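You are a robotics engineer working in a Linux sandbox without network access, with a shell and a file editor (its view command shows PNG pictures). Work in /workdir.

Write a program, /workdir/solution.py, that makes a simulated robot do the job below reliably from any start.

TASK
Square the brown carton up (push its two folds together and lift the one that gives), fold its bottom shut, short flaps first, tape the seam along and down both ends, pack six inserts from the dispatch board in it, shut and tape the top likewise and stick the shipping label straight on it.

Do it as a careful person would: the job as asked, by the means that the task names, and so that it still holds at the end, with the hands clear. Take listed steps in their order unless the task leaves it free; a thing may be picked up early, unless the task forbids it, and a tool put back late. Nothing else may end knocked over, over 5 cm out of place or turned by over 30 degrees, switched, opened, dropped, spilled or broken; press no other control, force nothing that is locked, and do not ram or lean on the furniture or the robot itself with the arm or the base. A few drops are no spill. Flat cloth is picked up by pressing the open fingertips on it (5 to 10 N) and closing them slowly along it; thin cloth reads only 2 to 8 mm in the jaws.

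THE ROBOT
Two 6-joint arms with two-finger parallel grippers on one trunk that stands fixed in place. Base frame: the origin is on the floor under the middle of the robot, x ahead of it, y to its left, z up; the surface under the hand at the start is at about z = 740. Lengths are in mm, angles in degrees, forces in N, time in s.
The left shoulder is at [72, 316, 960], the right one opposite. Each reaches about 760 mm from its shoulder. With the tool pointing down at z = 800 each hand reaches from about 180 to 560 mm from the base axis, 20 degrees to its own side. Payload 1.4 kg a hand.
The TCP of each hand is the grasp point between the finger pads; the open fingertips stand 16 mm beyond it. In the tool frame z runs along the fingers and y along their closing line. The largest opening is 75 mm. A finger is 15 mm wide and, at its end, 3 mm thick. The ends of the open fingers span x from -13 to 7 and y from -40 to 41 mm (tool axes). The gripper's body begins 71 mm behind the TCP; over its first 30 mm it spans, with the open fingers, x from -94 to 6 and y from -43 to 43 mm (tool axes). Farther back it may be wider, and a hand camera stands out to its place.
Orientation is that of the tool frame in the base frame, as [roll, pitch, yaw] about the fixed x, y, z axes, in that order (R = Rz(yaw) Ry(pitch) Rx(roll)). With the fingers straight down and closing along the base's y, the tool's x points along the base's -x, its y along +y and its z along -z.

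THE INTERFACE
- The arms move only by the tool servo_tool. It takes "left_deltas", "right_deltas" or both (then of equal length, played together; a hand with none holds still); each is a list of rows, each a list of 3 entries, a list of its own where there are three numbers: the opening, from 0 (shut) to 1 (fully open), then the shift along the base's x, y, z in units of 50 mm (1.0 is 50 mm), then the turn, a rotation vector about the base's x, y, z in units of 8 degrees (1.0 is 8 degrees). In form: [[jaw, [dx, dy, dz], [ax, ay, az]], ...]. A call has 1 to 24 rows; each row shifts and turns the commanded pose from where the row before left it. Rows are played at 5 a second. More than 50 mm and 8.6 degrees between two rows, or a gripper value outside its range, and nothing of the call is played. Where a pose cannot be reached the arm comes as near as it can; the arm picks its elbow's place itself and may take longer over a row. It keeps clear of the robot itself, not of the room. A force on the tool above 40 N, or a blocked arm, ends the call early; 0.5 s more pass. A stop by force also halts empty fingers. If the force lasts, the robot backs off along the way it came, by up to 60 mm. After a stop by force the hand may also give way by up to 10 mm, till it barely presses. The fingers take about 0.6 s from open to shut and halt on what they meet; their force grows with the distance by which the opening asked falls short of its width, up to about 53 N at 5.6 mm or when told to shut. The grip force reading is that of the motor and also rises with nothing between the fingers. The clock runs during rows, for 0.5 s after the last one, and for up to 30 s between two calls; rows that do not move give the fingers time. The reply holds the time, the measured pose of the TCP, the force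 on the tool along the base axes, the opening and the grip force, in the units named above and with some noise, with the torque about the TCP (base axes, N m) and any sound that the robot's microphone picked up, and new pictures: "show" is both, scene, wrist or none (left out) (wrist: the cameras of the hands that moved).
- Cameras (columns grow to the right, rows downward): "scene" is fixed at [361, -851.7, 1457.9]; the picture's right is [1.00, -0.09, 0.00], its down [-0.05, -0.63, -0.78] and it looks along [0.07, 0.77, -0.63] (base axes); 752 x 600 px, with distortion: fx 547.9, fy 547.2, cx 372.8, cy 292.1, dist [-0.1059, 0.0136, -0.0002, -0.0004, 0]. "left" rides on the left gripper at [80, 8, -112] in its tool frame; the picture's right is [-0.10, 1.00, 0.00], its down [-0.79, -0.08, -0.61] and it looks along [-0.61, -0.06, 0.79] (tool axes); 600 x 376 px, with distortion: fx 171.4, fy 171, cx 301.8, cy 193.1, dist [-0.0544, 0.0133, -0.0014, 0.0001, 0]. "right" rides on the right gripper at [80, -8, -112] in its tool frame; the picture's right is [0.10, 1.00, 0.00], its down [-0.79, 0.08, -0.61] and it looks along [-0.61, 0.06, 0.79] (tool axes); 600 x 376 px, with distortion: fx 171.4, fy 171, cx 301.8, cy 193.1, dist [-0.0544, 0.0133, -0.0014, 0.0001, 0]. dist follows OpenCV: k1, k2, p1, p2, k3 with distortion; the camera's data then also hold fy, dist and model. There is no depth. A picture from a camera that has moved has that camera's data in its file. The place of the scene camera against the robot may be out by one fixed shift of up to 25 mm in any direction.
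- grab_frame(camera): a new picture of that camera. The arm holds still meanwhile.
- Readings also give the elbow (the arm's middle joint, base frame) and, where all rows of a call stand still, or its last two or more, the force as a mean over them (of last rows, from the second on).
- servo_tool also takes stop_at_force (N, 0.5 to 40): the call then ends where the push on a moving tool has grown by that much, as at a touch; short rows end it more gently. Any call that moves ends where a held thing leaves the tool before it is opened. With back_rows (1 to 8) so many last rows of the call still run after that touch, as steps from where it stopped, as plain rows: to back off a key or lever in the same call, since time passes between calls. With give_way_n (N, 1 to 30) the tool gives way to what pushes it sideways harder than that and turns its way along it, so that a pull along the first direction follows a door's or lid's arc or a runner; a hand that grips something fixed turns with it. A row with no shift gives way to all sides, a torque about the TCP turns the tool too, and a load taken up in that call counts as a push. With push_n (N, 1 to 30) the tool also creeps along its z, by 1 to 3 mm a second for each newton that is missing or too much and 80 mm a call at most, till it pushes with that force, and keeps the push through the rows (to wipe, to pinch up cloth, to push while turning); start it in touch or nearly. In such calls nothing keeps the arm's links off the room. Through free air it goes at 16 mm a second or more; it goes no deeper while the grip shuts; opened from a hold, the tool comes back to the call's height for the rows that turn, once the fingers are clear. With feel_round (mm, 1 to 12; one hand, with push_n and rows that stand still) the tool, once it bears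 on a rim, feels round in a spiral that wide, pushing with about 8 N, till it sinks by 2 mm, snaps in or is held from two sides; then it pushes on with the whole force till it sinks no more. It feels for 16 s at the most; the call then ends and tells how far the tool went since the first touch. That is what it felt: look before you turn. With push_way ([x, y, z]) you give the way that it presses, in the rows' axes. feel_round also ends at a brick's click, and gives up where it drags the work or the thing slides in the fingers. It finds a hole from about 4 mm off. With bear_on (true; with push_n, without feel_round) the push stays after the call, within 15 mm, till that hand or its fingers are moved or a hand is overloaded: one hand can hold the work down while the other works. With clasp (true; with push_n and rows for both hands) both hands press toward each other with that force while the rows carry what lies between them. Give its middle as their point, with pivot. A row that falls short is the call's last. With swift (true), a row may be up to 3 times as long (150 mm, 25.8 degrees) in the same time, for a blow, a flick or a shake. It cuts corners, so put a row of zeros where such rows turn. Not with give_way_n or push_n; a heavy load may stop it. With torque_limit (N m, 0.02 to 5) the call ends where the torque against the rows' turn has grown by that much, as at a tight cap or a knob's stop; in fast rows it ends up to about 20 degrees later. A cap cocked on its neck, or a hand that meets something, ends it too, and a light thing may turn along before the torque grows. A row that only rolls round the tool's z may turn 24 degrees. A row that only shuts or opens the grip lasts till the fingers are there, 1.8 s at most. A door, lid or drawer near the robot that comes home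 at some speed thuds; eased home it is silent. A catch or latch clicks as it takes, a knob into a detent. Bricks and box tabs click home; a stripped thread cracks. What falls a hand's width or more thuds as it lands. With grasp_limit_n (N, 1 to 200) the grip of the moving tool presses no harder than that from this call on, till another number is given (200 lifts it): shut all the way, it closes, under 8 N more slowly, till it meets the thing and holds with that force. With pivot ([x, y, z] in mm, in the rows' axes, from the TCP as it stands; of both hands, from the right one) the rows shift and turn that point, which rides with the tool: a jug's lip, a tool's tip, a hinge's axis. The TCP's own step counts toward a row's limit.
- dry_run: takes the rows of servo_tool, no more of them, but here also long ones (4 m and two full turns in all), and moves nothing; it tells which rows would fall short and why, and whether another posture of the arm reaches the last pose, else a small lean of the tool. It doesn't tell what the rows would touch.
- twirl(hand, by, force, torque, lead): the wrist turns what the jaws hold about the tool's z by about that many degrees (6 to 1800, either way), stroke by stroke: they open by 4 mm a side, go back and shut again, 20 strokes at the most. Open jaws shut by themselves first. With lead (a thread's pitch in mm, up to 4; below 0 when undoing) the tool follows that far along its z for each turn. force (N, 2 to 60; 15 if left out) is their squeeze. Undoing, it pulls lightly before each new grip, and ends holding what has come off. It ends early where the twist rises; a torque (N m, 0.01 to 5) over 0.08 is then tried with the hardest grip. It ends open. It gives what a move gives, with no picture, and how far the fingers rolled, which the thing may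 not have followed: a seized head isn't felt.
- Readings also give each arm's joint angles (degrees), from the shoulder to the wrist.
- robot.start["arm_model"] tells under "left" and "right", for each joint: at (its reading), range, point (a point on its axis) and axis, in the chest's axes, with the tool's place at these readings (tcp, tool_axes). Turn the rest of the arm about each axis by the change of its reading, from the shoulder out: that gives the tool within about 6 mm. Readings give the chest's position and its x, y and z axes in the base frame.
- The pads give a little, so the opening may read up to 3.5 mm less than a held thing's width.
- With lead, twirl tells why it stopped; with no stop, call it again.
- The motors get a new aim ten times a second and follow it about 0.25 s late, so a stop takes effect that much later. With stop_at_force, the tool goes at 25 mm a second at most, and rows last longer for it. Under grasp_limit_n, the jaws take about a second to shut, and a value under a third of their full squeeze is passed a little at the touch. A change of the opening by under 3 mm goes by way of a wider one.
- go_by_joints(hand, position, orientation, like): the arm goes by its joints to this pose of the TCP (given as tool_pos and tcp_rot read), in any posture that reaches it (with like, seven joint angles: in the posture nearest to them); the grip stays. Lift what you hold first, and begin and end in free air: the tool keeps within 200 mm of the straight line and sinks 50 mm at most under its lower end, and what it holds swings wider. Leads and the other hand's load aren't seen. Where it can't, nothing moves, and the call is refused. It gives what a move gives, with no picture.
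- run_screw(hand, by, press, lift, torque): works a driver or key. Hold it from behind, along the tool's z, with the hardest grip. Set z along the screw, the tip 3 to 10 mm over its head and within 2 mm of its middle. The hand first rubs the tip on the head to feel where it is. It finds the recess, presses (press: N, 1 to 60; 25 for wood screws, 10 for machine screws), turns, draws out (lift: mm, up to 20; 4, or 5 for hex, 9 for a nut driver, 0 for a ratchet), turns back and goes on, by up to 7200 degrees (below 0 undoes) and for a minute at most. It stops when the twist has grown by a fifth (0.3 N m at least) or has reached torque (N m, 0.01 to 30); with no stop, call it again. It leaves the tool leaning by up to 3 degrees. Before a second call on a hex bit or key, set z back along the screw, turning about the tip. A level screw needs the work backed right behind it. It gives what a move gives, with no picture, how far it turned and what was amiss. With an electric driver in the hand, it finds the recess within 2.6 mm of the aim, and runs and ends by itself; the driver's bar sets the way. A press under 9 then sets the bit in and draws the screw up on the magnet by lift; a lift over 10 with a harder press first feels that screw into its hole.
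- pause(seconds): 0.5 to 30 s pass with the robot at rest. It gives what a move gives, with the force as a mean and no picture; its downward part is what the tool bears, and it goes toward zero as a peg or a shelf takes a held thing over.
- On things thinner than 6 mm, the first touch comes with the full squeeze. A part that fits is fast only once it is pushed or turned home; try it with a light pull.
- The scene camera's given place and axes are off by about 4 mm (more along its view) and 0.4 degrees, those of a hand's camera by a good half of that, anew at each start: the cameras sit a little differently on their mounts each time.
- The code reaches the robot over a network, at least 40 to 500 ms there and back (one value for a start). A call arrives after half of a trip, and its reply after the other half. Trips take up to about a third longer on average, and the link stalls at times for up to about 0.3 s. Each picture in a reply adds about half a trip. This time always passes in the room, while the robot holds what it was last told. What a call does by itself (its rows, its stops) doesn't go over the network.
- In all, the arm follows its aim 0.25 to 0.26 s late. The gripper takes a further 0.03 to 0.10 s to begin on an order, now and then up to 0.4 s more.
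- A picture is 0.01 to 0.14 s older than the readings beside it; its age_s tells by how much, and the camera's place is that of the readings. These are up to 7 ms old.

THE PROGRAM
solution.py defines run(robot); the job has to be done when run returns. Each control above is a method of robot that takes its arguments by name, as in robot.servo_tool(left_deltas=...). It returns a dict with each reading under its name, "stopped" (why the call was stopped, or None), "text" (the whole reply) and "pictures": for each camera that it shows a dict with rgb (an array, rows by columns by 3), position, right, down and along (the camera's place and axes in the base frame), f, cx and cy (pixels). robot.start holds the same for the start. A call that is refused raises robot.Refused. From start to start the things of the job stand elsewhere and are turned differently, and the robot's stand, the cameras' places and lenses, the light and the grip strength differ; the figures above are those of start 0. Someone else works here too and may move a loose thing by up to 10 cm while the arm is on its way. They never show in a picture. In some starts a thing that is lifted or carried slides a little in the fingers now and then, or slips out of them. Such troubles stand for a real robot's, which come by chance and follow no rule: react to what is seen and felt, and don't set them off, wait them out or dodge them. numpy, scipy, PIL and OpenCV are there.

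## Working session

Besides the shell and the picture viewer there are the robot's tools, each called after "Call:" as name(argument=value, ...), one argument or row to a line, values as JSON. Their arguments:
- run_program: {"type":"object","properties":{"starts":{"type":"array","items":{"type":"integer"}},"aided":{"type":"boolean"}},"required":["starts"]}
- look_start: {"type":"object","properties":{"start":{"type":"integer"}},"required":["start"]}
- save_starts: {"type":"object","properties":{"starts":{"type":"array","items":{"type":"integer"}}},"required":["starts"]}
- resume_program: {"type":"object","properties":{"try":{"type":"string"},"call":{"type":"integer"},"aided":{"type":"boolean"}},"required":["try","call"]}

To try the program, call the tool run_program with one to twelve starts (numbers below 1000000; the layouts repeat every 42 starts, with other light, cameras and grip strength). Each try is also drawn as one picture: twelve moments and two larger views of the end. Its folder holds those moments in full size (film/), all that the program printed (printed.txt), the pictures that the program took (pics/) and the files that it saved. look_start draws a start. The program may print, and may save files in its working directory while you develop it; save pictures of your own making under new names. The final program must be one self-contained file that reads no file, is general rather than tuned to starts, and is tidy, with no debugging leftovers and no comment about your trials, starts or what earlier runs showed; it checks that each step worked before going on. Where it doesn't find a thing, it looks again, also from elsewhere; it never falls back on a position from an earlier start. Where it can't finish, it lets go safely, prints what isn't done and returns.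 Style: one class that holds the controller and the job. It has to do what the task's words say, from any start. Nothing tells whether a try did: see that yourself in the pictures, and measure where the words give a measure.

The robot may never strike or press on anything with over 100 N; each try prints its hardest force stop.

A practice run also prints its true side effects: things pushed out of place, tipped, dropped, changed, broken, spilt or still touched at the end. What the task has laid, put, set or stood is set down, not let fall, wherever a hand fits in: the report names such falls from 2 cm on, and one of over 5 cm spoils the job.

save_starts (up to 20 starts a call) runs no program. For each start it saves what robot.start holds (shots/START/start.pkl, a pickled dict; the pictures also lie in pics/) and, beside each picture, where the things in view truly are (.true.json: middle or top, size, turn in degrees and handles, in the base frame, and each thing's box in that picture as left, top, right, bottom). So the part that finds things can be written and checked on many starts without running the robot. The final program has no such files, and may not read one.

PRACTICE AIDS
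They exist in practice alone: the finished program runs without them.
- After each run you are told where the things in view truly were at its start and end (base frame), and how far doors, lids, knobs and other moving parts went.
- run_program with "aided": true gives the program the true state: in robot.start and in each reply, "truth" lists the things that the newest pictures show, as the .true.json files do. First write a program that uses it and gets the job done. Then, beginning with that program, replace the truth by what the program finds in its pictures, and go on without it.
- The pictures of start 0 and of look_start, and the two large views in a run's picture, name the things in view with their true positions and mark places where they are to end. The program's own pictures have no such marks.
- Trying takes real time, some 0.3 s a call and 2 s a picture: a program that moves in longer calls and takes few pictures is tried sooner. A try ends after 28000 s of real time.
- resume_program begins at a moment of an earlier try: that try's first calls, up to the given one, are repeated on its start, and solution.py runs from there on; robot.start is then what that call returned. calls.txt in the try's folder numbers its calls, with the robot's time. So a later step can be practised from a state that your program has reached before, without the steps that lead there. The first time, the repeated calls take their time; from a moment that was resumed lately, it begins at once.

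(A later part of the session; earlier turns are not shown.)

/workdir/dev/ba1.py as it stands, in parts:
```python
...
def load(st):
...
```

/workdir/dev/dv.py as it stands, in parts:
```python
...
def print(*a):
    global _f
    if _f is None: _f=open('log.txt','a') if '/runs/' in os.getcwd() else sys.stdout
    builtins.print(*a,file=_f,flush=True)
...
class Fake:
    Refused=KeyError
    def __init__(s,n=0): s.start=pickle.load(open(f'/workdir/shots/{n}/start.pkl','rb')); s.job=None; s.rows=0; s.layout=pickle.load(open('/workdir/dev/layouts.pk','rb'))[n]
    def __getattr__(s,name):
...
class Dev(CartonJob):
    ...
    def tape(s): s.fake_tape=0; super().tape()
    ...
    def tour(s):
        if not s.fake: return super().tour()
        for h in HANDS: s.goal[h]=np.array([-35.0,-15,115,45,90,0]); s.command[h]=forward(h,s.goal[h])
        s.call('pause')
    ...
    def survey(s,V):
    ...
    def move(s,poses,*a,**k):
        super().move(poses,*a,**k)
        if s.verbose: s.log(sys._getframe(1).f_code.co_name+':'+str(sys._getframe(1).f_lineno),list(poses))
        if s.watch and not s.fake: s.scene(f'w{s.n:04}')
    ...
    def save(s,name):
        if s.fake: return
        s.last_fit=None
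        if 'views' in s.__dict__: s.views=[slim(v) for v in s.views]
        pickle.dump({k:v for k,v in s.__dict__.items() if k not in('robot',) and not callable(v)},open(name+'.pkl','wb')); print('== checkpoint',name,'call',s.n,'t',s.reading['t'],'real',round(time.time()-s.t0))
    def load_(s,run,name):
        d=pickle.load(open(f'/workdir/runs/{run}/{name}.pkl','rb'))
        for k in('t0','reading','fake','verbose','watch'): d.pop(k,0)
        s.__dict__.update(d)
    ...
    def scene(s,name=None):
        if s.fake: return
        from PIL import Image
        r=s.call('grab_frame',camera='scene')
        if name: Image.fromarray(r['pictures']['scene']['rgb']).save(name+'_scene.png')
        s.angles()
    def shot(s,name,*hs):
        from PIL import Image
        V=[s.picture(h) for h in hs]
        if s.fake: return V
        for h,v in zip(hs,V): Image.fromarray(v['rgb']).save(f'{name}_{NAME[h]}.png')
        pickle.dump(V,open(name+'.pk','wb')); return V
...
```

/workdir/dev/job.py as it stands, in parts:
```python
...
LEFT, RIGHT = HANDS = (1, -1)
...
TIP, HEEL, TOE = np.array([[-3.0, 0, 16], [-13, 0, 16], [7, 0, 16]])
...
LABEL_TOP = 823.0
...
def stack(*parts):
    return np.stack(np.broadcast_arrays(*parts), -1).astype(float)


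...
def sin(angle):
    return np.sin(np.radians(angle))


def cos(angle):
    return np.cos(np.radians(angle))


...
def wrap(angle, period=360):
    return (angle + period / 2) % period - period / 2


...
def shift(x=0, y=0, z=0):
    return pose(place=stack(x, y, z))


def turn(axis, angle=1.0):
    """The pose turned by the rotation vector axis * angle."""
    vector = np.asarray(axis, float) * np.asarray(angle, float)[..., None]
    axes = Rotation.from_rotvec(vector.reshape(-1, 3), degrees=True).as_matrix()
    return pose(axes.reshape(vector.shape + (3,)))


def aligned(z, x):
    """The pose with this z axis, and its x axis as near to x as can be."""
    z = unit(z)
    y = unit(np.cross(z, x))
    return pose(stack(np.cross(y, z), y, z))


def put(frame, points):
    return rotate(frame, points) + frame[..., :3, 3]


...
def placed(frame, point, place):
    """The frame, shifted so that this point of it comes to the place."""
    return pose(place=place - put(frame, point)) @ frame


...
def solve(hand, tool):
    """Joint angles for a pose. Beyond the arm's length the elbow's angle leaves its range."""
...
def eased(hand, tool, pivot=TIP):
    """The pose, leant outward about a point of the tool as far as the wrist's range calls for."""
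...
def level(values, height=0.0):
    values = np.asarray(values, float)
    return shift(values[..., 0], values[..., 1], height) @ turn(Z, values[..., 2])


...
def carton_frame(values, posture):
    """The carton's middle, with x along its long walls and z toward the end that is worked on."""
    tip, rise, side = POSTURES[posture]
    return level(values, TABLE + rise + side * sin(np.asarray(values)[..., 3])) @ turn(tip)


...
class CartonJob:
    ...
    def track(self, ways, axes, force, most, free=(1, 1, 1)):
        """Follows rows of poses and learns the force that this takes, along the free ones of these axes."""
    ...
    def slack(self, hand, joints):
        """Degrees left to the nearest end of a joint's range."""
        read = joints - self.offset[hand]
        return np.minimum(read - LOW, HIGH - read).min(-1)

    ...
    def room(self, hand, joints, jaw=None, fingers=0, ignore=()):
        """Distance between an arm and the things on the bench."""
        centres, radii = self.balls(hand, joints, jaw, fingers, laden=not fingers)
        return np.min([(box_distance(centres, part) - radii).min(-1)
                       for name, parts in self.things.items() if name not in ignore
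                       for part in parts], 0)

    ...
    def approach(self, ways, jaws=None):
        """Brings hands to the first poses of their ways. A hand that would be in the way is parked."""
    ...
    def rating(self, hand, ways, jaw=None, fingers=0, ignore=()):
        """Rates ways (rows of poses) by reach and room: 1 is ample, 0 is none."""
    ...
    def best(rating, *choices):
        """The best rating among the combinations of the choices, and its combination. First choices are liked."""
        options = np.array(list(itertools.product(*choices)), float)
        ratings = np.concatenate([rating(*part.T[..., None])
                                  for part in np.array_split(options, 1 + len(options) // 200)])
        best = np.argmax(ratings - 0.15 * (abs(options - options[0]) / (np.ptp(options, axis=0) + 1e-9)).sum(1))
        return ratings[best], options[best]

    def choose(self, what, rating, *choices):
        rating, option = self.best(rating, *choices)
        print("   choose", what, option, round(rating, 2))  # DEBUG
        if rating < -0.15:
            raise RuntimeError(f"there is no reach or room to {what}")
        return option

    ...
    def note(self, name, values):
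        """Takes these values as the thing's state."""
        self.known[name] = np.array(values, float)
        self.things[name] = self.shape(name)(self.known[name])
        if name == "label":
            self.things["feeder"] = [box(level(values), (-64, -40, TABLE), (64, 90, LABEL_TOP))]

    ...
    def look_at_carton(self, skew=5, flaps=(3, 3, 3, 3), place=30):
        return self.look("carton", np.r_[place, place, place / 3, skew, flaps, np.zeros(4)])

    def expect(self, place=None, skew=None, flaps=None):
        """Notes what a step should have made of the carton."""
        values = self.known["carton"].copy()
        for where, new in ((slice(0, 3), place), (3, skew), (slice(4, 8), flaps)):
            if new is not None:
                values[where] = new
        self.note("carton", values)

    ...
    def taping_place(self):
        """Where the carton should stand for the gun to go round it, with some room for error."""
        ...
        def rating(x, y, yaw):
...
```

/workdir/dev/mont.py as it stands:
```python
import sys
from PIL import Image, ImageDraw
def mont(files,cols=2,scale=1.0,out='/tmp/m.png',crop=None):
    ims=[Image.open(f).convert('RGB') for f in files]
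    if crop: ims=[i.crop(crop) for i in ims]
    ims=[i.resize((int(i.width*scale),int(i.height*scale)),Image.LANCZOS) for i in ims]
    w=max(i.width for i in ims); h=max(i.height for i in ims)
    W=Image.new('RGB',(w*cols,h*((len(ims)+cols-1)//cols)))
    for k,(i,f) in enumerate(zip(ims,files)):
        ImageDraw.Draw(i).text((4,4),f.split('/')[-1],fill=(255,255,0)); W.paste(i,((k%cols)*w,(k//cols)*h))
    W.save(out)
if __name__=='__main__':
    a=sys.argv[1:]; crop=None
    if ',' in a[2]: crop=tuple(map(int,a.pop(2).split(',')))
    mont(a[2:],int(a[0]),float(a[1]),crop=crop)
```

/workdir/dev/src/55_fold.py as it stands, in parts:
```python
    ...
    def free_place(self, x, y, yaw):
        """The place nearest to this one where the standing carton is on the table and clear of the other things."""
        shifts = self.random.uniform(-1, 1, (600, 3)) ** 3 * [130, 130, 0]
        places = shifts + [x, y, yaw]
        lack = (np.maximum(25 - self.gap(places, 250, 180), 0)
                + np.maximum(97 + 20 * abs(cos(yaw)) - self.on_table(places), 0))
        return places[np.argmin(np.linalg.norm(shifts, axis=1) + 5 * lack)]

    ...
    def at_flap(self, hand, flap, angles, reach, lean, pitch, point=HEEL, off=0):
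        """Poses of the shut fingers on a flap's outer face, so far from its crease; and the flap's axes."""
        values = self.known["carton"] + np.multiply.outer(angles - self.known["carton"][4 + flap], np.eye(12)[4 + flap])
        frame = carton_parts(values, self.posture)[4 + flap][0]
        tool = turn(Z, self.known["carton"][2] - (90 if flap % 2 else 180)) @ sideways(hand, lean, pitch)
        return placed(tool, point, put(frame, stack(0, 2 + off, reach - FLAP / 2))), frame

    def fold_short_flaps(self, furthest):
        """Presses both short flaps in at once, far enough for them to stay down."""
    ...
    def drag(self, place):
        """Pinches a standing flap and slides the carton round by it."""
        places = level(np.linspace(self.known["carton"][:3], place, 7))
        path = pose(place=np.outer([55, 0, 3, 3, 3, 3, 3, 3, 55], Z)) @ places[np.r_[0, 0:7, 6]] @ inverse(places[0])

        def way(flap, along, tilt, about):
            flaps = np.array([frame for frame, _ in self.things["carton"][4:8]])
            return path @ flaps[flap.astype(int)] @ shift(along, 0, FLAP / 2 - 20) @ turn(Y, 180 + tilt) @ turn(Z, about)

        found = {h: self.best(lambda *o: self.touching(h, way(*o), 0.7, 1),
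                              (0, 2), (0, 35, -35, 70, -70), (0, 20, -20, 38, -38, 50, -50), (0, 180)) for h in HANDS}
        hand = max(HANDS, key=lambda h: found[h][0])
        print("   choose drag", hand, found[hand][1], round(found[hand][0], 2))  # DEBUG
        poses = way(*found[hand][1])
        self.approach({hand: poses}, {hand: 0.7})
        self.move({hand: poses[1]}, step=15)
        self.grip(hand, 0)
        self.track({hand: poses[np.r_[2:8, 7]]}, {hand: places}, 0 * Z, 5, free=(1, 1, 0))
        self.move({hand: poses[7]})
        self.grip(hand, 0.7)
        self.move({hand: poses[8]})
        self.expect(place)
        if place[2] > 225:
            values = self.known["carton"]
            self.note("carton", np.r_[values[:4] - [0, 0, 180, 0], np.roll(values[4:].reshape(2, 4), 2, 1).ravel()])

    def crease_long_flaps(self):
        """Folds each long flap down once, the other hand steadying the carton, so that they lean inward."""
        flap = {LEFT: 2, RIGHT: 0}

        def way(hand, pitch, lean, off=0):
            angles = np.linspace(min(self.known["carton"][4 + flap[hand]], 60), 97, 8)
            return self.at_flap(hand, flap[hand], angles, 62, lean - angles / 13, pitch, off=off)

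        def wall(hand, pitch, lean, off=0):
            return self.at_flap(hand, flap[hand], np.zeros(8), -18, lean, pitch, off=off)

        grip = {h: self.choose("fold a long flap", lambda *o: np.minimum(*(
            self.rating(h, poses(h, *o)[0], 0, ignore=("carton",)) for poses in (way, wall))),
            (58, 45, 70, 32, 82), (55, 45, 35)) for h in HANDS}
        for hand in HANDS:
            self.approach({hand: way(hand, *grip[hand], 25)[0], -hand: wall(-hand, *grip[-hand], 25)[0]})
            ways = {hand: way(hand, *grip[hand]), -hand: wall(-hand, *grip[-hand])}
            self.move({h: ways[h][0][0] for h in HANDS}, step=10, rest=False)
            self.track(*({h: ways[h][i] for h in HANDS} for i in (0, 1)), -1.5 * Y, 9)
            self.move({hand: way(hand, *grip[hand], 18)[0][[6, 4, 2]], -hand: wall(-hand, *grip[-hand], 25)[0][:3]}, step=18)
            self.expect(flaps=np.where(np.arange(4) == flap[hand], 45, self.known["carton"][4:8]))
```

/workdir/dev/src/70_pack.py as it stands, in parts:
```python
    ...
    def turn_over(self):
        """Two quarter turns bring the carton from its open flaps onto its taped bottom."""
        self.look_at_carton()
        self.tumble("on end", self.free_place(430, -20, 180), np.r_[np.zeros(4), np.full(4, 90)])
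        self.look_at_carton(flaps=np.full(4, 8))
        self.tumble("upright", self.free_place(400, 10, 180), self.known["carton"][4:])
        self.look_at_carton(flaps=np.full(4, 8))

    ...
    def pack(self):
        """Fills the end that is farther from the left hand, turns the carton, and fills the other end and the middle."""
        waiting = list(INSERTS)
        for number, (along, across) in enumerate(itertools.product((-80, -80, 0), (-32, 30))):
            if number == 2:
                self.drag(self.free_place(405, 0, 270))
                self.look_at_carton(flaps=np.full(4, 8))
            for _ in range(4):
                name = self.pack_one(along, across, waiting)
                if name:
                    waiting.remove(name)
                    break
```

Call:
resume_program(
  try="045_start21",
  call=420,
  aided=true,
)

```text
start 21: the program ran to its end; ended at 870 s after 37 calls; force stops 0; side effects: pk label is still touched; picture: runs/050_start21/film.png
truly, at the start (base frame, mm): insert middle [332.0, 259.0, 765.0], turned 91.0 degrees; brown carton inside top [428.0, 14.0, 828.0], turned -116.0 degrees; insert middle [532.0, 349.0, 765.0], turned 90.0 degrees; insert middle [433.0, 263.0, 765.0], turned 92.0 degrees; insert middle [535.0, 267.0, 765.0], turned 93.0 degrees; insert middle [328.0, 341.0, 765.0], turned 93.0 degrees; insert middle [430.0, 345.0, 765.0], turned 94.0 degrees; shipping label middle [495.0, -529.0, 823.0], turned -91.0 degrees; brown carton back bottom flap middle [308.0, -117.0, 752.0], turned to 0.0 degrees (shut 90.0, open 0.0); brown carton front bottom flap middle [383.0, 36.0, 742.0], turned to 0.0 degrees (shut 90.0, open 0.0); brown carton right bottom flap middle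 [296.0, -150.0, 745.0], turned to -0.0 degrees (shut 90.0, open 0.0); brown carton left bottom flap middle [402.0, 65.0, 749.0], turned to 0.0 degrees (shut 90.0, open 0.0); brown carton back wall middle [393.0, -158.0, 752.0], turned to 178.0 degrees (shut 90.0, open 0.0); dispatch board middle [436.0, 304.0, 744.0], turned 92.0 degrees; brown carton right wall middle [377.0, -190.0, 745.0], turned to 2.0 degrees (shut 90.0, open 0.0); brown carton left wall middle [483.0, 26.0, 749.0], turned to 2.0 degrees (shut 90.0, open 0.0)
truly, at the end (base frame, mm): brown carton middle [432.0, -126.0, 876.0], turned -24.0 degrees; insert middle [332.0, 259.0, 765.0], turned 91.0 degrees; brown carton inside top [467.0, -47.0, 921.0], turned -24.0 degrees; insert middle [532.0, 349.0, 765.0], turned 90.0 degrees; insert middle [433.0, 263.0, 765.0], turned 92.0 degrees; insert middle [535.0, 267.0, 765.0], turned 93.0 degrees; insert middle [328.0, 341.0, 765.0], turned 93.0 degrees; insert middle [430.0, 345.0, 765.0], turned 94.0 degrees; shipping label middle [395.0, -525.0, 843.0], turned -91.0 degrees; brown carton left bottom flap middle [398.0, -18.0, 923.0], turned to 90.1 degrees (shut 90.0, open 0.0); taping board middle [451.0, -459.0, 744.0], turned -91.0 degrees; brown carton back bottom flap middle [491.0, -10.0, 927.0], turned to 90.3 degrees (shut 90.0, open 0.0); label feeder middle [521.0, -530.0, 785.0], turned -91.0 degrees; brown carton left wall middle [359.0, 1.0, 876.0], turned to 87.7 degrees (shut 90.0, open 0.0); blue tape gun middle [450.0, -389.0, 777.0], turned 1.0 degrees; brown carton back wall middle [508.0, 30.0, 876.0], turned to 92.3 degrees (shut 90.0, open 0.0)
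truly, parts that move: brown carton back bottom flap turns from 90 (shut) to 0 (open) degrees: 0 at the start, 0 to 90.3 on the way, 90.3 at the end; brown carton front bottom flap turns from 90 (shut) to 0 (open) degrees: 0 at the start, 0 to 90.1 on the way, 90.1 at the end; brown carton right bottom flap turns from 90 (shut) to 0 (open) degrees: -0 at the start, -0 to 90.5 on the way, 90.5 at the end; brown carton left bottom flap turns from 90 (shut) to 0 (open) degrees: 0 at the start, 0 to 90.1 on the way, 90.1 at the end; brown carton back wall turns from 90 (shut) to 0 (open) degrees: 178 at the start, 92.3 to 178 on the way, 92.3 at the end; brown carton right wall turns from 90 (shut) to 0 (open) degrees: 2 at the start, 2 to 2 on the way, 2 at the end; brown carton left wall turns from 90 (shut) to 0 (open) degrees: 2 at the start, 2 to 87.7 on the way, 87.7 at the end; brown carton front top flap turns from 90 (shut) to 0 (open) degrees: 0.8 at the start, 0.8 to 0.8 on the way, 0.8 at the end
```

```bash
cd /workdir; J=0 bash dev/lg 200 | grep -v true; cd runs/050_start21; python3 ../../dev/mont.py 3 0.9 a_right.png b_right.png d_right.png; cp /tmp/m.png /tmp/m1.png;  python3 ../../dev/mont.py 3 1.8 400,330,700,580 b_scene.png c1_scene.png c4_scene.png; python3 -c "
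from PIL import Image
a,b=Image.open('/tmp/m1.png'),Image.open('/tmp/m.png'); W=Image.new('RGB',(a.width,a.height+b.height)); W.paste(a,(0,0)); W.paste(b,(0,a.height)); W.save('/tmp/m.png')"
```

```text
# 050_start21
 choose take the tape gun [20 0] 1.06
 look gun [370.5 -443.8 -89.3] 0.6
 look gun [443.3 -379.8 3.2] 0.53
== checkpoint home call 437 t 837.9 real 64
 choose label [30 180] 1.05
 glance label [490.2 -517.5 -89] 0.61
[447] in t=854 | r p[453.3 -519.7 825.3] e[-2.1 1.5 -2.3] o34
[448] shut t=857 | r p[456.3 -520.1 831.4] e[-5 1.9 -8.4] o0
== checkpoint pinched call 448 t 857.3 real 97
[449] pull t=860 | r p[427.2 -516.1 829.2] e[1.5 -2.5 6.3] o0
{'name': 'shipping label', 'centre': [469.0, -523.0, 829.0], 'size': [76.0, 114.0, 0.0], 'yaw': -91.0, 'tilt': 14, 'foot_top_z': [819.0, 839.0]}
[451] pull t=862 | r p[407.2 -517.6 842.7] e[-0.9 -1.4 5.3] o0
{'name': 'shipping label', 'centre': [449.0, -524.0, 838.0], 'size': [76.0, 114.0, 0.0], 'yaw': -91.0, 'tilt': 14, 'foot_top_z': [823.0, 853.0]}
[453] pull t=865 | r p[385 -517.8 856.5] e[-1.2 -1.6 4] o0
{'name': 'shipping label', 'centre': [426.0, -524.0, 845.0], 'size': [76.0, 114.0, 0.0], 'yaw': -91.0, 'tilt': 23, 'foot_top_z': [823.0, 866.0]}
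[455] pull t=868 | r p[363.5 -519.6 869.9] e[-2.3 -0.2 3.1] o0
{'name': 'shipping label', 'centre': [395.0, -526.0, 843.0], 'size': [76.0, 114.0, 0.0], 'yaw': -91.0, 'tilt': 43, 'foot_top_z': [807.0, 880.0]}
== checkpoint label call 457 t 868.0 real 131
```

View /tmp/m.png

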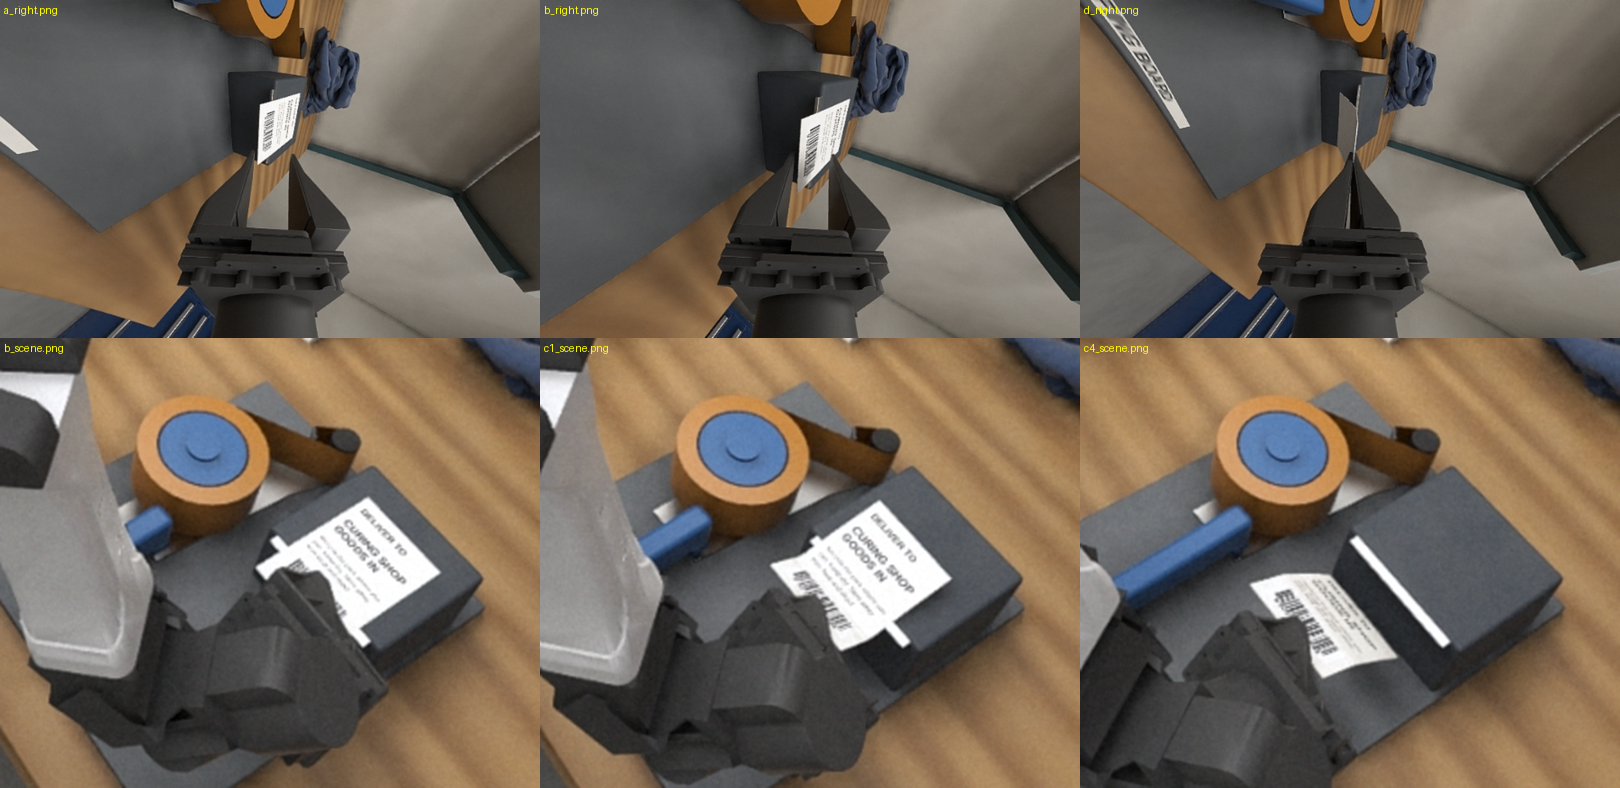

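```bash
cd /workdir; python3 - <<'E'
import sys; sys.path.insert(0,'/workdir/dev')
from dv import *
c=Dev(Fake(21)); c.tour(); c.survey(None); c.posture='upright'
def way(C,end,side,pitch):
    ch=np.array([pitch+12,pitch+12,20,3,3]); up=np.array([30,0,0,0,0]); back=np.array([0,0,0,0,40])
    F=C@shift(0,40*side,53)@turn(Z,-90+end)
    return placed(F@turn(X,-pitch)@aligned(Y,X)@turn(Z,180),TIP,put(F,stack(0,57-96*cos(ch)-back,96*sin(ch)+up+back*.6)))
for x,y in((475,-30),(430,-30),(400,-30)):
  for psi in(165,155,145,135,125,115,105,90):
    c.note('carton',np.r_[x,y,psi,90,np.full(8,90)]); C=carton_frame(c.known['carton'],'upright')
    print(x,psi,[[float(max(c.rating(RIGHT,way(C,e,s,p)[None],0.2,0,('carton',))[0].round(1) for s in(1,-1))) for p in(30,40,50,60)] for e in(0,180)])
E
```

```text
475 165 [[-5.1, -4.6, -4.1, -3.5], [-2.0, -2.2, -2.1, -2.0]]
475 155 [[-4.5, -4.1, -3.6, -3.0], [-3.7, -3.5, -3.3, -3.1]]
475 145 [[-3.8, -3.4, -2.9, -2.5], [-4.2, -4.2, -4.1, -4.1]]
475 135 [[-3.0, -2.6, -2.2, -1.8], [-3.0, -3.7, -4.3, -4.0]]
475 125 [[-2.4, -1.9, -1.6, -1.4], [-1.8, -2.6, -3.2, -3.8]]
475 115 [[-1.8, -1.3, -1.2, -1.1], [-2.7, -2.2, -2.3, -2.9]]
475 105 [[0.3, 0.7, 0.4, -0.2], [-3.4, -2.9, -2.6, -2.1]]
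475 90 [[1.0, 1.0, 1.0, 1.0], [-3.7, -3.3, -2.9, -2.5]]
430 165 [[-4.1, -3.7, -3.2, -2.6], [-2.9, -2.8, -2.7, -2.5]]
430 155 [[-3.5, -3.1, -2.6, -2.2], [-3.9, -4.2, -3.9, -3.6]]
430 145 [[-3.2, -2.7, -2.3, -2.0], [-3.8, -4.2, -4.3, -4.1]]
430 135 [[-2.8, -2.4, -2.0, -1.7], [-2.3, -3.2, -3.8, -4.2]]
430 125 [[-2.3, -1.8, -1.0, -0.7], [-1.3, -2.1, -2.8, -3.4]]
430 115 [[-0.6, 0.1, 0.3, 0.1], [-2.9, -2.0, -1.9, -2.6]]
430 105 [[1.0, 1.0, 1.0, 0.8], [-3.3, -2.8, -2.3, -1.7]]
430 90 [[1.0, 1.0, 1.0, 1.0], [-3.8, -3.4, -3.0, -2.1]]
400 165 [[-3.6, -3.2, -2.8, -2.5], [-3.7, -3.4, -3.1, -2.9]]
400 155 [[-3.5, -3.0, -2.6, -2.3], [-4.2, -4.0, -4.3, -3.9]]
400 145 [[-3.2, -2.7, -2.4, -1.6], [-3.2, -4.0, -4.0, -4.3]]
400 135 [[-2.8, -2.2, -1.7, -0.7], [-1.9, -2.8, -3.5, -4.1]]
400 125 [[-1.8, -0.7, -0.2, -0.0], [-1.3, -1.8, -2.5, -3.2]]
400 115 [[0.0, 0.6, 0.7, 0.6], [-3.1, -1.7, -1.7, -2.3]]
400 105 [[1.0, 1.0, 1.0, 1.0], [-3.4, -2.8, -2.4, -1.5]]
400 90 [[1.0, 1.0, 1.1, 1.0], [-3.7, -3.3, -2.9, -2.1]]
```

```bash
cd /workdir; python3 - <<'E'
import sys; sys.path.insert(0,'/workdir/dev')
from dv import *
import dv,io
dv._f=io.StringIO()
def grasp(pitch,yaw,tilt): return turn(X,-pitch)@turn(Z,yaw)@turn(X,-tilt)@aligned(Y,-X)
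def way(C,end,side,pitch,yaw):
    ch=pitch+12+np.array([0,0,0,0,0]); ch=ch*np.array([1,1,.5,.08,.08]); up=np.array([30,0,0,0,0]); back=np.array([0,0,0,0,40])
    F=C@shift(0,40*side,53)@turn(Z,-90+end)
    return placed(F@grasp(pitch,yaw,0),TIP,put(F,stack(0,57-96*cos(ch),96*sin(ch)+up)))@shift(z=-back)
for n in (0,2,3,12,15,18,24,34,38):
    c=Dev(Fake(n)); c.tour(); c.survey(None); c.posture='upright'; P=c.taping_place(); c.note('carton',np.r_[P,90,np.full(8,90)]); C=carton_frame(c.known['carton'],'upright')
    o=f'{n} {P}'
    for yaw in(-30,-45,-60):
        def take(pitch): return shift(z=np.array([35,15,0,50]))@level(c.known['label'],LABEL_TOP)@shift(0,np.array([-40,-25,0,-40]))@placed(grasp(pitch,yaw,0),TIP,(0,-42,0))
        r1,o1=c.best(lambda p:c.rating(RIGHT,take(p),0.4,4,('label',)),(30,38,45))
        r2,o2=c.best(lambda s,p:c.rating(RIGHT,way(C,0,s,p,yaw),0.2,4),(1,-1),(35,45,55,65))
        o+=f' | {yaw}: {r1:.1f}{o1} {r2:.1f}{o2}'
    builtins.print(o)
E
```

```text
0 [475. -30. 145.] | -30: 1.0[30.] 1.0[ 1. 65.] | -45: 1.0[45.] 0.9[ 1. 65.] | -60: -0.4[30.] 0.6[ 1. 65.]
2 [460. -60. 155.] | -30: 1.0[30.] 0.7[ 1. 65.] | -45: 1.0[45.] 0.9[ 1. 65.] | -60: -0.4[30.] 0.6[ 1. 65.]
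3 [475. -30. 145.] | -30: 1.0[45.] 1.0[ 1. 65.] | -45: 1.0[45.] 0.9[ 1. 65.] | -60: -0.4[30.] 0.6[ 1. 65.]
12 [445. -60. 135.] | -30: 1.0[38.] 1.0[ 1. 65.] | -45: 1.0[45.] 0.9[ 1. 65.] | -60: -0.4[30.] 0.6[ 1. 65.]
15 [475.   0. 145.] | -30: 0.5[45.] 1.0[ 1. 65.] | -45: 0.3[45.] 0.9[ 1. 65.] | -60: -0.4[30.] 0.6[ 1. 65.]
18 [475. -90. 145.] | -30: 1.0[30.] 1.0[ 1. 65.] | -45: 1.1[45.] 0.9[ 1. 65.] | -60: -0.4[30.] 0.6[ 1. 65.]
24 [475. -90. 145.] | -30: 1.0[30.] 1.0[ 1. 65.] | -45: 1.0[45.] 0.9[ 1. 65.] | -60: -0.4[30.] 0.6[ 1. 65.]
34 [475. -30. 145.] | -30: 1.0[30.] 1.0[ 1. 65.] | -45: 1.0[45.] 0.9[ 1. 65.] | -60: -0.4[30.] 0.6[ 1. 65.]
38 [460. -90. 135.] | -30: 1.0[30.] 1.0[ 1. 65.] | -45: 1.0[45.] 0.9[ 1. 65.] | -60: -0.4[38.] 0.6[ 1. 65.]
```

```bash
cd /workdir; python3 - <<'E'
import sys; sys.path.insert(0,'/workdir/dev')
from dv import *
import dv,io
dv._f=io.StringIO()
def grasp(pitch,yaw): return turn(X,-pitch)@turn(Z,yaw)@aligned(Y,-X)
def way(C,end,side,pitch,yaw):
    ch=pitch+12+np.array([0,0,0,0,0]); ch=ch*np.array([1,1,.5,.08,.08]); up=np.array([30,0,0,0,0]); back=np.array([0,0,0,0,40])
    F=C@shift(0,40*side,53)@turn(Z,-90+end)
    return placed(F@grasp(pitch,yaw),TIP,put(F,stack(0,57-96*cos(ch),96*sin(ch)+up)))@shift(z=-back)
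c=Dev(Fake(0)); c.tour(); c.survey(None); c.posture='upright'
for P in((475,-30,145),(460,-60,155),(445,-60,135)):
    c.note('carton',np.r_[P,90,np.full(8,90)]); C=carton_frame(c.known['carton'],'upright')
    for yaw in(-20,-35,-50):
        o=''
        for p in(30,40,50,60):
            q=solve(RIGHT,way(C,0,1,p,yaw)); o+=f' | {c.slack(RIGHT,q)[[0,3]].round()} {c.room(RIGHT,q,0.1,4)[3]:.0f}'
        builtins.print(P,yaw,o)
E
```

```text
(475, -30, 145) -20  | [-35. -28.] 33 | [-27. -19.] 38 | [-20. -12.] 28 | [-3.  6.] 23
(475, -30, 145) -35  | [-9. -8.] 2 | [ 9. 15.] 8 | [21. 28.] 14 | [30. 39.] 19
(475, -30, 145) -50  | [16. 15.] -0 | [23. 22.] 5 | [31. 29.] 10 | [40. 36.] 14
(460, -60, 155) -20  | [-45. -38.] 32 | [-37. -29.] 37 | [-30. -21.] 39 | [-14. -14.] 23
(460, -60, 155) -35  | [-37. -30.] 30 | [-28. -20.] 16 | [-1.  4.] 14 | [14. 21.] 19
(460, -60, 155) -50  | [-1.  2.] -0 | [17. 21.] 5 | [26. 26.] 10 | [32. 31.] 14
(445, -60, 135) -20  | [-14.  -7.] 4 | [0. 9.] 11 | [10. 20.] 17 | [17. 29.] 23
(445, -60, 135) -35  | [20. 20.] 2 | [28. 28.] 8 | [38. 36.] 14 | [43. 45.] 19
(445, -60, 135) -50  | [19. 18.] -0 | [27. 25.] 5 | [36. 32.] 10 | [46. 40.] 14
```

```bash
cd /workdir; python3 - <<'E'
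p='dev/src/55_fold.py'; s=open(p).read()
s+='''
    def bring(self, place, within):
        """Drags the open carton until it is seen at the place."""
        for _ in range(3):
            miss = self.known["carton"][:3] - place
            if max(abs(miss[0]), abs(miss[1]) / 1.5, 3 * abs(wrap(miss[2], 180))) < within:
                return
            self.drag(np.r_[place[:2], self.known["carton"][2] - wrap(miss[2] - 20, 180) - 20])
            self.look_at_carton(flaps=np.full(4, 10))

    def fold_shut(self):
        """Folds the short flaps in, and the long ones over them at the place for taping."""
        for attempt in range(4):
            if self.known["carton"][[5, 7]].min() > 65 - 4 * attempt:
                break
            self.bring(self.free_place(408, -20, 90), 25)
            self.fold_short_flaps(160 if self.posture == "on flaps" else 138)
            self.look_at_carton(flaps=(5, 45, 5, 45))
        else:
            raise RuntimeError("the short flaps do not stay down")
        self.bring(self.taping_place(), 14)
        for _ in range(4):
            if self.known["carton"][[4, 6]].min() > 30:
                return
            self.crease_long_flaps()
            self.look_at_carton(flaps=(45, 10, 45, 10))
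        raise RuntimeError("the long flaps do not stay folded")
'''
s=s.replace('''        self.expect(place)
        if place[2] > 225:
''','''        self.expect(place)
        if place[2] > 225:
''')
open(p,'w').write(s)
p='dev/src/70_pack.py'; s=open(p).read()
s=s.replace('''                self.drag(self.free_place(405, 0, 270))
''','''                self.drag(self.free_place(405, -5, 270))
''')
open(p,'w').write(s)
E
cat > solution.py <<'E'
import sys; sys.path.insert(0,'/workdir/dev')
from dv import *
@guarded
def run(c):
    c.load_('045_start21','bottom'); c.held={}; c.load[RIGHT]=None
    c.turn_over(); c.scene('b'); c.save('upright')
    f=c.pack_one
    def g(*a):
        r=f(*a); c.shot(f'p{c.n}',LEFT); print([(t['centre'],t['tilt']) for t in c.inserts_true if t['centre'][1]<150]); return r
    c.pack_one=g
    c.pack(); c.scene('c'); c.save('packed')
    c.fold_shut(); c.scene('d'); c.save('folded')
    c.tape(); c.scene('e'); c.save('top')
E
bash dev/fake 21 2>&1 | grep -v '^\[(' | tail -30 | cut -c1-150
```

```text
   choose pack 0 30 insert 6 [ 0.  8. 12.  6.] 0.35
   look insert 6 [513.4 279.  -85. ] 0.6
   glance carton [405.  -5.  90.  90.   0.   0.   0.   0.  90.  90.  90.  90.] 0.6
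[]
   choose fold a short flap [88.] 1.05
   choose fold a short flap [88.] 1.05
   look carton [405.  -5.  90.  90.   0.  85.   0.  85.  90.  90.  90.  90.] 0.6
   choose tape the carton [475. -30. 145.] 1.04
   choose drag 1 [  0.  35.  38. 180.] 1.06
   look carton [475. -30. 145.  90.   0.  85.   0.  85.  90.  90.  90.  90.] 0.6
   choose fold a long flap [32. 35.] 0.83
   choose fold a long flap [58. 55.] 1.03
   look carton [475. -30. 145.  90.  45.  85.  45.  85.  90.  90.  90.  90.] 0.6
   choose take the tape gun [20.  0.] 1.06
   look gun [ 380.3 -442.4  -89.3] 0.6
   look gun [ 352.3 -442.7  -89.3] 0.6
   choose take the tape gun [ 10. 180.] 1.03
   look gun [ 352.3 -442.7  -89.3] 0.6
   in hand [0. 0. 0.] 0.6 [0. 0. 0.]
   choose hold the flap [10. 46. 25.] 1.02
   look carton [475. -30. 145.  90.  45.  85.  45.  85.  90.  90.  90.  90.] 0.6
   glance carton [475. -30. 145.  90.  45.  88.  90.  88.  90.  90.  90.  90.] 0.6
   in hand [0. 0. 0.] 0.6 [0. 0. 0.]
   in hand [0. 0. 0.] 0.6 [0. 0. 0.]
   in hand [0. 0. 0.] 0.6 [0. 0. 0.]
   in hand [0. 0. 0.] 0.6 [0. 0. 0.]
   in hand [0. 0. 0.] 0.6 [0. 0. 0.]
   in hand [0. 0. 0.] 0.6 [0. 0. 0.]
   rips [3. 0. 3.]
   in hand [0. 0. 0.] 0.6 [0. 0. 0.]
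```

Call:
resume_program(
  try="045_start21",
  call=420,
  aided=true,
)

```text
start 21: the program ran to its end; ended at 1396 s after 293 calls; force stops 1, the hardest at 40 N; side effects: pk carton back top is still touched; pk carton front top is still touched; picture: runs/051_start21/film.png
truly, at the start (base frame, mm): insert middle [332.0, 259.0, 765.0], turned 91.0 degrees; brown carton inside top [428.0, 14.0, 828.0], turned -116.0 degrees; insert middle [532.0, 349.0, 765.0], turned 90.0 degrees; insert middle [433.0, 263.0, 765.0], turned 92.0 degrees; insert middle [535.0, 267.0, 765.0], turned 93.0 degrees; insert middle [328.0, 341.0, 765.0], turned 93.0 degrees; insert middle [430.0, 345.0, 765.0], turned 94.0 degrees; shipping label middle [495.0, -529.0, 823.0], turned -91.0 degrees; brown carton back bottom flap middle [308.0, -117.0, 752.0], turned to 0.0 degrees (shut 90.0, open 0.0); brown carton front bottom flap middle [383.0, 36.0, 742.0], turned to 0.0 degrees (shut 90.0, open 0.0); brown carton right bottom flap middle [296.0, -150.0, 745.0], turned to -0.0 degrees (shut 90.0, open 0.0); brown carton left bottom flap middle [402.0, 65.0, 749.0], turned to 0.0 degrees (shut 90.0, open 0.0); brown carton back wall middle [393.0, -158.0, 752.0], turned to 178.0 degrees (shut 90.0, open 0.0); dispatch board middle [436.0, 304.0, 744.0], turned 92.0 degrees; brown carton right wall middle [377.0, -190.0, 745.0], turned to 2.0 degrees (shut 90.0, open 0.0); brown carton left wall middle [483.0, 26.0, 749.0], turned to 2.0 degrees (shut 90.0, open 0.0)
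truly, at the end (base frame, mm): brown carton middle [586.0, 69.0, 792.0], turned -17.0 degrees; insert middle [645.0, 2.0, 764.0], turned 72.0 degrees; insert middle [622.0, -63.0, 764.0], turned 76.0 degrees; insert middle [553.0, -36.0, 777.0], turned 75.0 degrees; shipping label middle [496.0, -529.0, 823.0], turned -91.0 degrees; brown carton back top flap middle [538.0, -92.0, 886.0], turned to 7.2 degrees (shut 90.0, open 0.0); brown carton front top flap middle [584.0, 63.0, 886.0], turned to 8.0 degrees (shut 90.0, open 0.0); brown carton back wall middle [536.0, -97.0, 792.0], turned to 90.0 degrees (shut 90.0, open 0.0); brown carton left top flap middle [484.0, 9.0, 851.0], turned to 74.5 degrees (shut 90.0, open 0.0); brown carton right top flap middle [638.0, -37.0, 852.0], turned to 73.3 degrees (shut 90.0, open 0.0); brown carton left wall middle [444.0, 20.0, 792.0], turned to 90.0 degrees (shut 90.0, open 0.0); brown carton right bottom flap middle [636.0, -36.0, 745.0], turned to 89.7 degrees (shut 90.0, open 0.0); brown carton back bottom flap middle [548.0, -56.0, 742.0], turned to 90.0 degrees (shut 90.0, open 0.0); brown carton right wall middle [678.0, -49.0, 792.0], turned to 90.0 degrees (shut 90.0, open 0.0); dispatch board middle [436.0, 304.0, 744.0], turned 92.0 degrees; leaflet middle [795.0, -95.0, 873.0], turned -92.0 degrees
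truly, parts that move: brown carton back bottom flap turns from 90 (shut) to 0 (open) degrees: 0 at the start, 0 to 90.3 on the way, 90 at the end; brown carton front bottom flap turns from 90 (shut) to 0 (open) degrees: 0 at the start, 0 to 90.1 on the way, 90 at the end; brown carton right bottom flap turns from 90 (shut) to 0 (open) degrees: -0 at the start, -0 to 90.5 on the way, 89.7 at the end; brown carton left bottom flap turns from 90 (shut) to 0 (open) degrees: 0 at the start, 0 to 90.1 on the way, 89.7 at the end; brown carton back wall turns from 90 (shut) to 0 (open) degrees: 178 at the start, 90 to 178 on the way, 90 at the end; brown carton right wall turns from 90 (shut) to 0 (open) degrees: 2 at the start, 2 to 90 on the way, 90 at the end; brown carton left wall turns from 90 (shut) to 0 (open) degrees: 2 at the start, 2 to 90 on the way, 90 at the end; brown carton front top flap turns from 90 (shut) to 0 (open) degrees: 0.8 at the start, 0.3 to 9.5 on the way, 8 at the end
```

```bash
cd /workdir; bash dev/lg 230; cd runs/051_start21; python3 ../../dev/mont.py 3 0.8 p*_left.png
```

```text
# 051_start21
 look carton [459 -37.1 158.2 86.6 90.3 89.6 84.1 89.6 0 0 0 0] 0.45 = [455.8 -38 876 -204.4] bB=90 bW=92 fB=90 lB=90 lW=88 rB=90 tilt 90
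 choose turn the carton over [55 42 60 -30] 1.03
 choose turn the carton over [55 42 60 -90] 0.9
 look carton [430.7 -23.7 179.6 89.4 3.4 4.9 7.9 2.6 90 90 90 90] 0.43 = [429.9 -20.8 863.5 -180.7] bB=90 bW=92 fB=90 lB=90 lW=88 tilt 88
 choose turn the carton over [55 42 60 0] 1.02
 choose turn the carton over [55 42 60 0] 1.0
 look carton [397.4 7 179.5 91.9 1.7 1.7 1.7 1.9 90 90 90 90] 0.56 = [397 8.3 792 -178.7] bB=90 bW=92 fB=90 rW=88 tilt 90 = [397 8.3 792 -0.8] bW=92 lW=88 rB=90 rW=88 tilt 90
== checkpoint upright call 450 t 871.9 real 128
 choose pack -80 -32 insert 2 [0 37 -12 6] 0.51
 look insert 2 [407.8 355.5 -84.3] 0.64
 glance carton [398.3 7.3 179.4 91.4 0.7 0.9 2.7 2 90 90 90 90] 0.44
[([492.0, 22.0, 764.0], 0)]
 choose pack -80 30 insert 3 [0 37 -12 6] 0.59
 look insert 3 [510 361.9 -88.6] 0.63
 glance carton [399.5 6.4 179.7 92.4 1.3 2.5 2.2 1.7 90 90 90 90] 0.4
[([492.0, 26.0, 764.0], 0), ([487.0, -39.0, 764.0], 0)]
 choose drag -1 [2 -35 -38 0] 1.04
 look carton [405.4 -19.4 87.6 92.2 4.3 1.9 -0.1 0.5 90 90 90 90] 0.48 = [404.8 -18 792 88.1] bW=92 lW=88 rW=88 tilt 90
 choose pack -80 -32 insert 5 [0 37 -12 6] 0.45
 look insert 5 [413 273 -85.9] 0.65
 glance carton [408.6 -19.5 87.7 92.7 1.1 2.7 0.8 -0.1 90 90 90 90] 0.46
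[([395.0, 54.0, 764.0], 0), ([460.0, 48.0, 764.0], 0), ([452.0, -103.0, 764.0], 0)]
 choose pack -80 30 insert 1 [0 37 0 6] 0.34
 look insert 1 [307.6 348.5 -85.5] 0.58
 glance carton [407.8 -20 87.6 93 1.8 -0.4 2.2 3.2 90 90 90 90] 0.4
[([397.0, 43.0, 764.0], 0), ([462.0, 38.0, 764.0], 0), ([457.0, -112.0, 764.0], 0), ([390.0, -106.0, 764.0], 0)]
 choose pack 0 -32 insert 4 [0 16 22 6] 0.15
 look insert 4 [310.3 266.3 -87.2] 0.66
 glance carton [411.3 -28.6 89.2 92 1.5 -2.6 1.6 1.8 90 90 90 90] 0.38
[([397.0, 43.0, 764.0], 0), ([462.0, 38.0, 764.0], 0), ([457.0, -112.0, 764.0], 0), ([387.0, -108.0, 764.0], 0), ([451.0, -37.0, 762.0], 3)]
 choose pack 0 30 insert 6 [0 8 12 6] 0.19
 look insert 6 [515.4 280.2 -85.1] 0.67
 glance carton [412.6 -33.9 88.7 90.5 0.7 0.2 1.3 1.7 90 90 90 90] 0.37
[([397.0, 43.0, 764.0], 0), ([462.0, 38.0, 764.0], 0), ([457.0, -112.0, 764.0], 0), ([388.0, -108.0, 764.0], 0), ([451.0, -37.0, 762.0], 3), ([399.0, -36.0, 778.0], 34)] = [408 -27.9 792 89] bW=92 lW=88 rW=88 tilt 90
== checkpoint packed call 642 t 1270.0 real 806
 choose fold a short flap [88] 1.05
 choose fold a short flap [88] 1.04
 look carton [409.2 -28.7 89 92.9 0.9 75.4 1 74.1 90 90 90 90] 0.51 = [408 -27.9 792 89] bW=92 lT=74 lW=88 rT=73 rW=88 tilt 90
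 choose tape the carton [475 -30 145] 1.04
 choose drag 1 [0 35 38 180] 1.06
 look carton [483.3 -26.8 143.1 91.7 -2.3 74.8 1.4 80.7 90 90 90 90] 0.45 = [480 -26.9 792 142.6] bW=92 lT=74 lW=88 rB=90 rT=73 rW=88 tilt 90
 choose fold a long flap [32 35] 0.6
 choose fold a long flap [58 55] 1.03
 [712] ! ['stops so far: 1, the hardest at 40 N', 'stopped in row 2 (right hand): the force on the tool passed its limit at 40 N (the readings are from after the stop); the commanded pose is now the measured one']
y", line 443, in move
 {h: np.array(pushes[h]) for h in poses}, jaws, rest)
RuntimeError: the arm was stopped: stopped in row 2 (right hand): the force on the tool passed its limit at 40 N (the readings are from after the stop); the commanded pose is now the measured one
[712] died t=1396 | l p[560.6 85.1 816.7] e[0 0 0] o0 | r p[492.7 -81.2 878.6] e[0 0 0] o0 = [545.9 -2 792 165.2] bT=7 bW=90 fT=8 lT=74 lW=90 rB=90 rT=73 rW=90 tilt 90
== checkpoint died call 713 t 1395.6 real 1013
```

View /tmp/m.png

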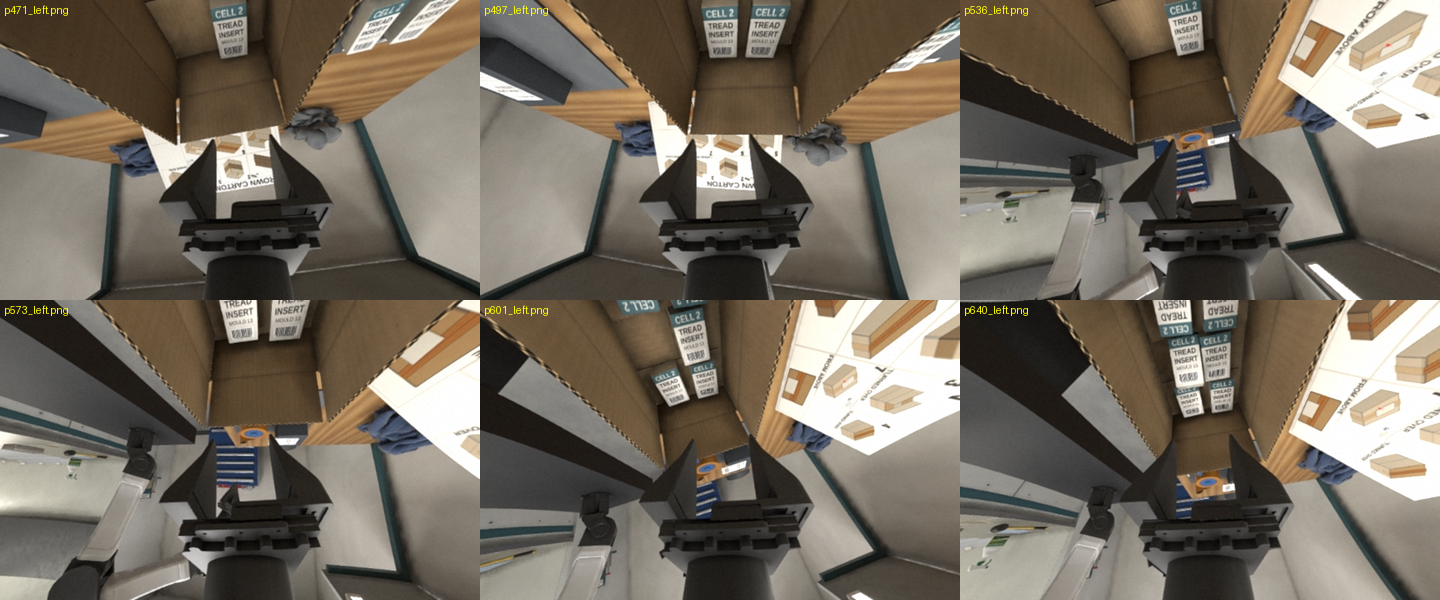

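```bash
cd /workdir; python3 - <<'E'
p='dev/src/55_fold.py'; s=open(p).read()
a=s.index('    def crease_long_flaps'); b=s.index('    def bring')
s=s[:a]+'''    def fold_long_flap(self, hand, bridge):
        """Folds a long flap down once, so that it leans inward.

        The other hand steadies the carton, or bridges the short flaps to keep them from jamming the long one.
        """
        flap, carton = 1 + hand, carton_frame(self.known["carton"], self.posture)

        def way(pitch, lean, off=0):
            angles = np.linspace(min(self.known["carton"][4 + flap], 30), 99, 10)
            return self.at_flap(hand, flap, angles, 66, lean - angles / 13, pitch, off=off)

        def steady(pitch, lean, off=0):
            return self.at_flap(-hand, 1 - hand, np.zeros(10), -18, lean, pitch, off=off)

        def bear(about, across, up):
            tool = carton @ shift(0, across, 40 + np.asarray(up)) @ turn(Z, about)
            return placed(tool @ aligned((-cos(43), 0, -sin(43)), Z), HEEL, put(tool, -58 * X))

        grip = self.choose("fold a long flap", lambda *o: self.rating(hand, way(*o)[0], 0, ignore=("carton",)),
                           (58, 45, 70, 32, 82), (55, 45, 35))
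        poses, axes = way(*grip)
        if bridge:
            rest = self.choose("hold the short flaps", lambda *o: self.rating(-hand, bear(*o, (0, 60)), 0, ignore=("carton",)),
                               (0, -8, 8), (-22,))
            other = eased(-hand, bear(*rest, (115, 50, 0)))
            self.approach({-hand: other, hand: way(*grip, 25)[0]})
            self.move({-hand: other[1:]}, {-hand: np.outer((0, -1.5), Z)}, step=12)
            self.move({hand: poses[0]}, step=10, rest=False)
            self.track({hand: poses[:5]}, {hand: axes}, -1.5 * Y, 5)
            self.move({-hand: [other[1], shift(*(50 * carton[:3, 0])) @ other[0]]}, step=15)
            self.track({hand: poses[5:]}, {hand: axes[5:]}, -2 * Y, 9)
        else:
            rest = self.choose("steady the carton", lambda *o: self.rating(-hand, steady(*o)[0], 0, ignore=("carton",)),
                               (58, 45, 70, 32, 82), (55, 45, 35))
            ways = {hand: (poses, axes), -hand: steady(*rest)}
            self.approach({hand: way(*grip, 25)[0], -hand: steady(*rest, 25)[0]})
            self.move({h: ways[h][0][0] for h in HANDS}, step=10, rest=False)
            self.track(*({h: ways[h][i] for h in HANDS} for i in (0, 1)), -1.5 * Y, 9)
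            self.move({-hand: steady(*rest, 25)[0][0]}, step=18, rest=False)
        self.move({hand: way(*grip, 18)[0][[8, 5, 3]]}, step=18)
        self.expect(flaps=np.where(np.arange(4) == flap, 45, np.maximum(self.known["carton"][4:8], (0, 86, 0, 86))))

'''+s[b:]
a=s.index('        self.bring(self.taping_place(), 14)')
s=s[:a]+'''        for attempt in range(6):
            self.bring(self.taping_place(), 14 if not attempt else 20)
            right, left = self.known["carton"][[4, 6]] > 30
            if right and left:
                return
            self.fold_long_flap(LEFT if right else RIGHT, not right and (attempt or self.posture == "upright"))
            self.look_at_carton(flaps=(45, 14, 45, 14))
        raise RuntimeError("the long flaps do not stay folded")
'''
open(p,'w').write(s)
E
cat > solution.py <<'E'
import sys; sys.path.insert(0,'/workdir/dev')
from dv import *
@guarded
def run(c):
    c.load_('051_start21','packed')
    f=c.fold_long_flap
    def g(h,b):
        c.save(f'before{h}'); c.verbose=c.watch=b; f(h,b); c.verbose=c.watch=False
    c.fold_long_flap=g
    c.fold_shut(); c.scene('d'); c.save('folded')
    c.tape(); c.scene('e'); c.save('top')
E
bash dev/fake 21 2>&1 | grep -E 'choose|Error|line' | cut -c1-150
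```

```text
   choose fold a short flap [88.] 1.05
   choose fold a short flap [88.] 1.04
   choose tape the carton [475. -30. 145.] 1.04
   choose drag 1 [  0.  35.  38. 180.] 1.06
   choose fold a long flap [58. 55.] 1.04
   choose hold the short flaps [  8. -22.] -3.68
  File "/workdir/solution.py", line 8, in g
  File "/workdir/dev/job.py", line 1228, in fold_long_flap
    rest = self.choose("hold the short flaps", lambda *o: self.rating(-hand, bear(*o, (0, 60)), 0, ignore=("carton",)),
  File "/workdir/dev/job.py", line 605, in choose
    raise RuntimeError(f"there is no reach or room to {what}")
RuntimeError: there is no reach or room to hold the short flaps
```

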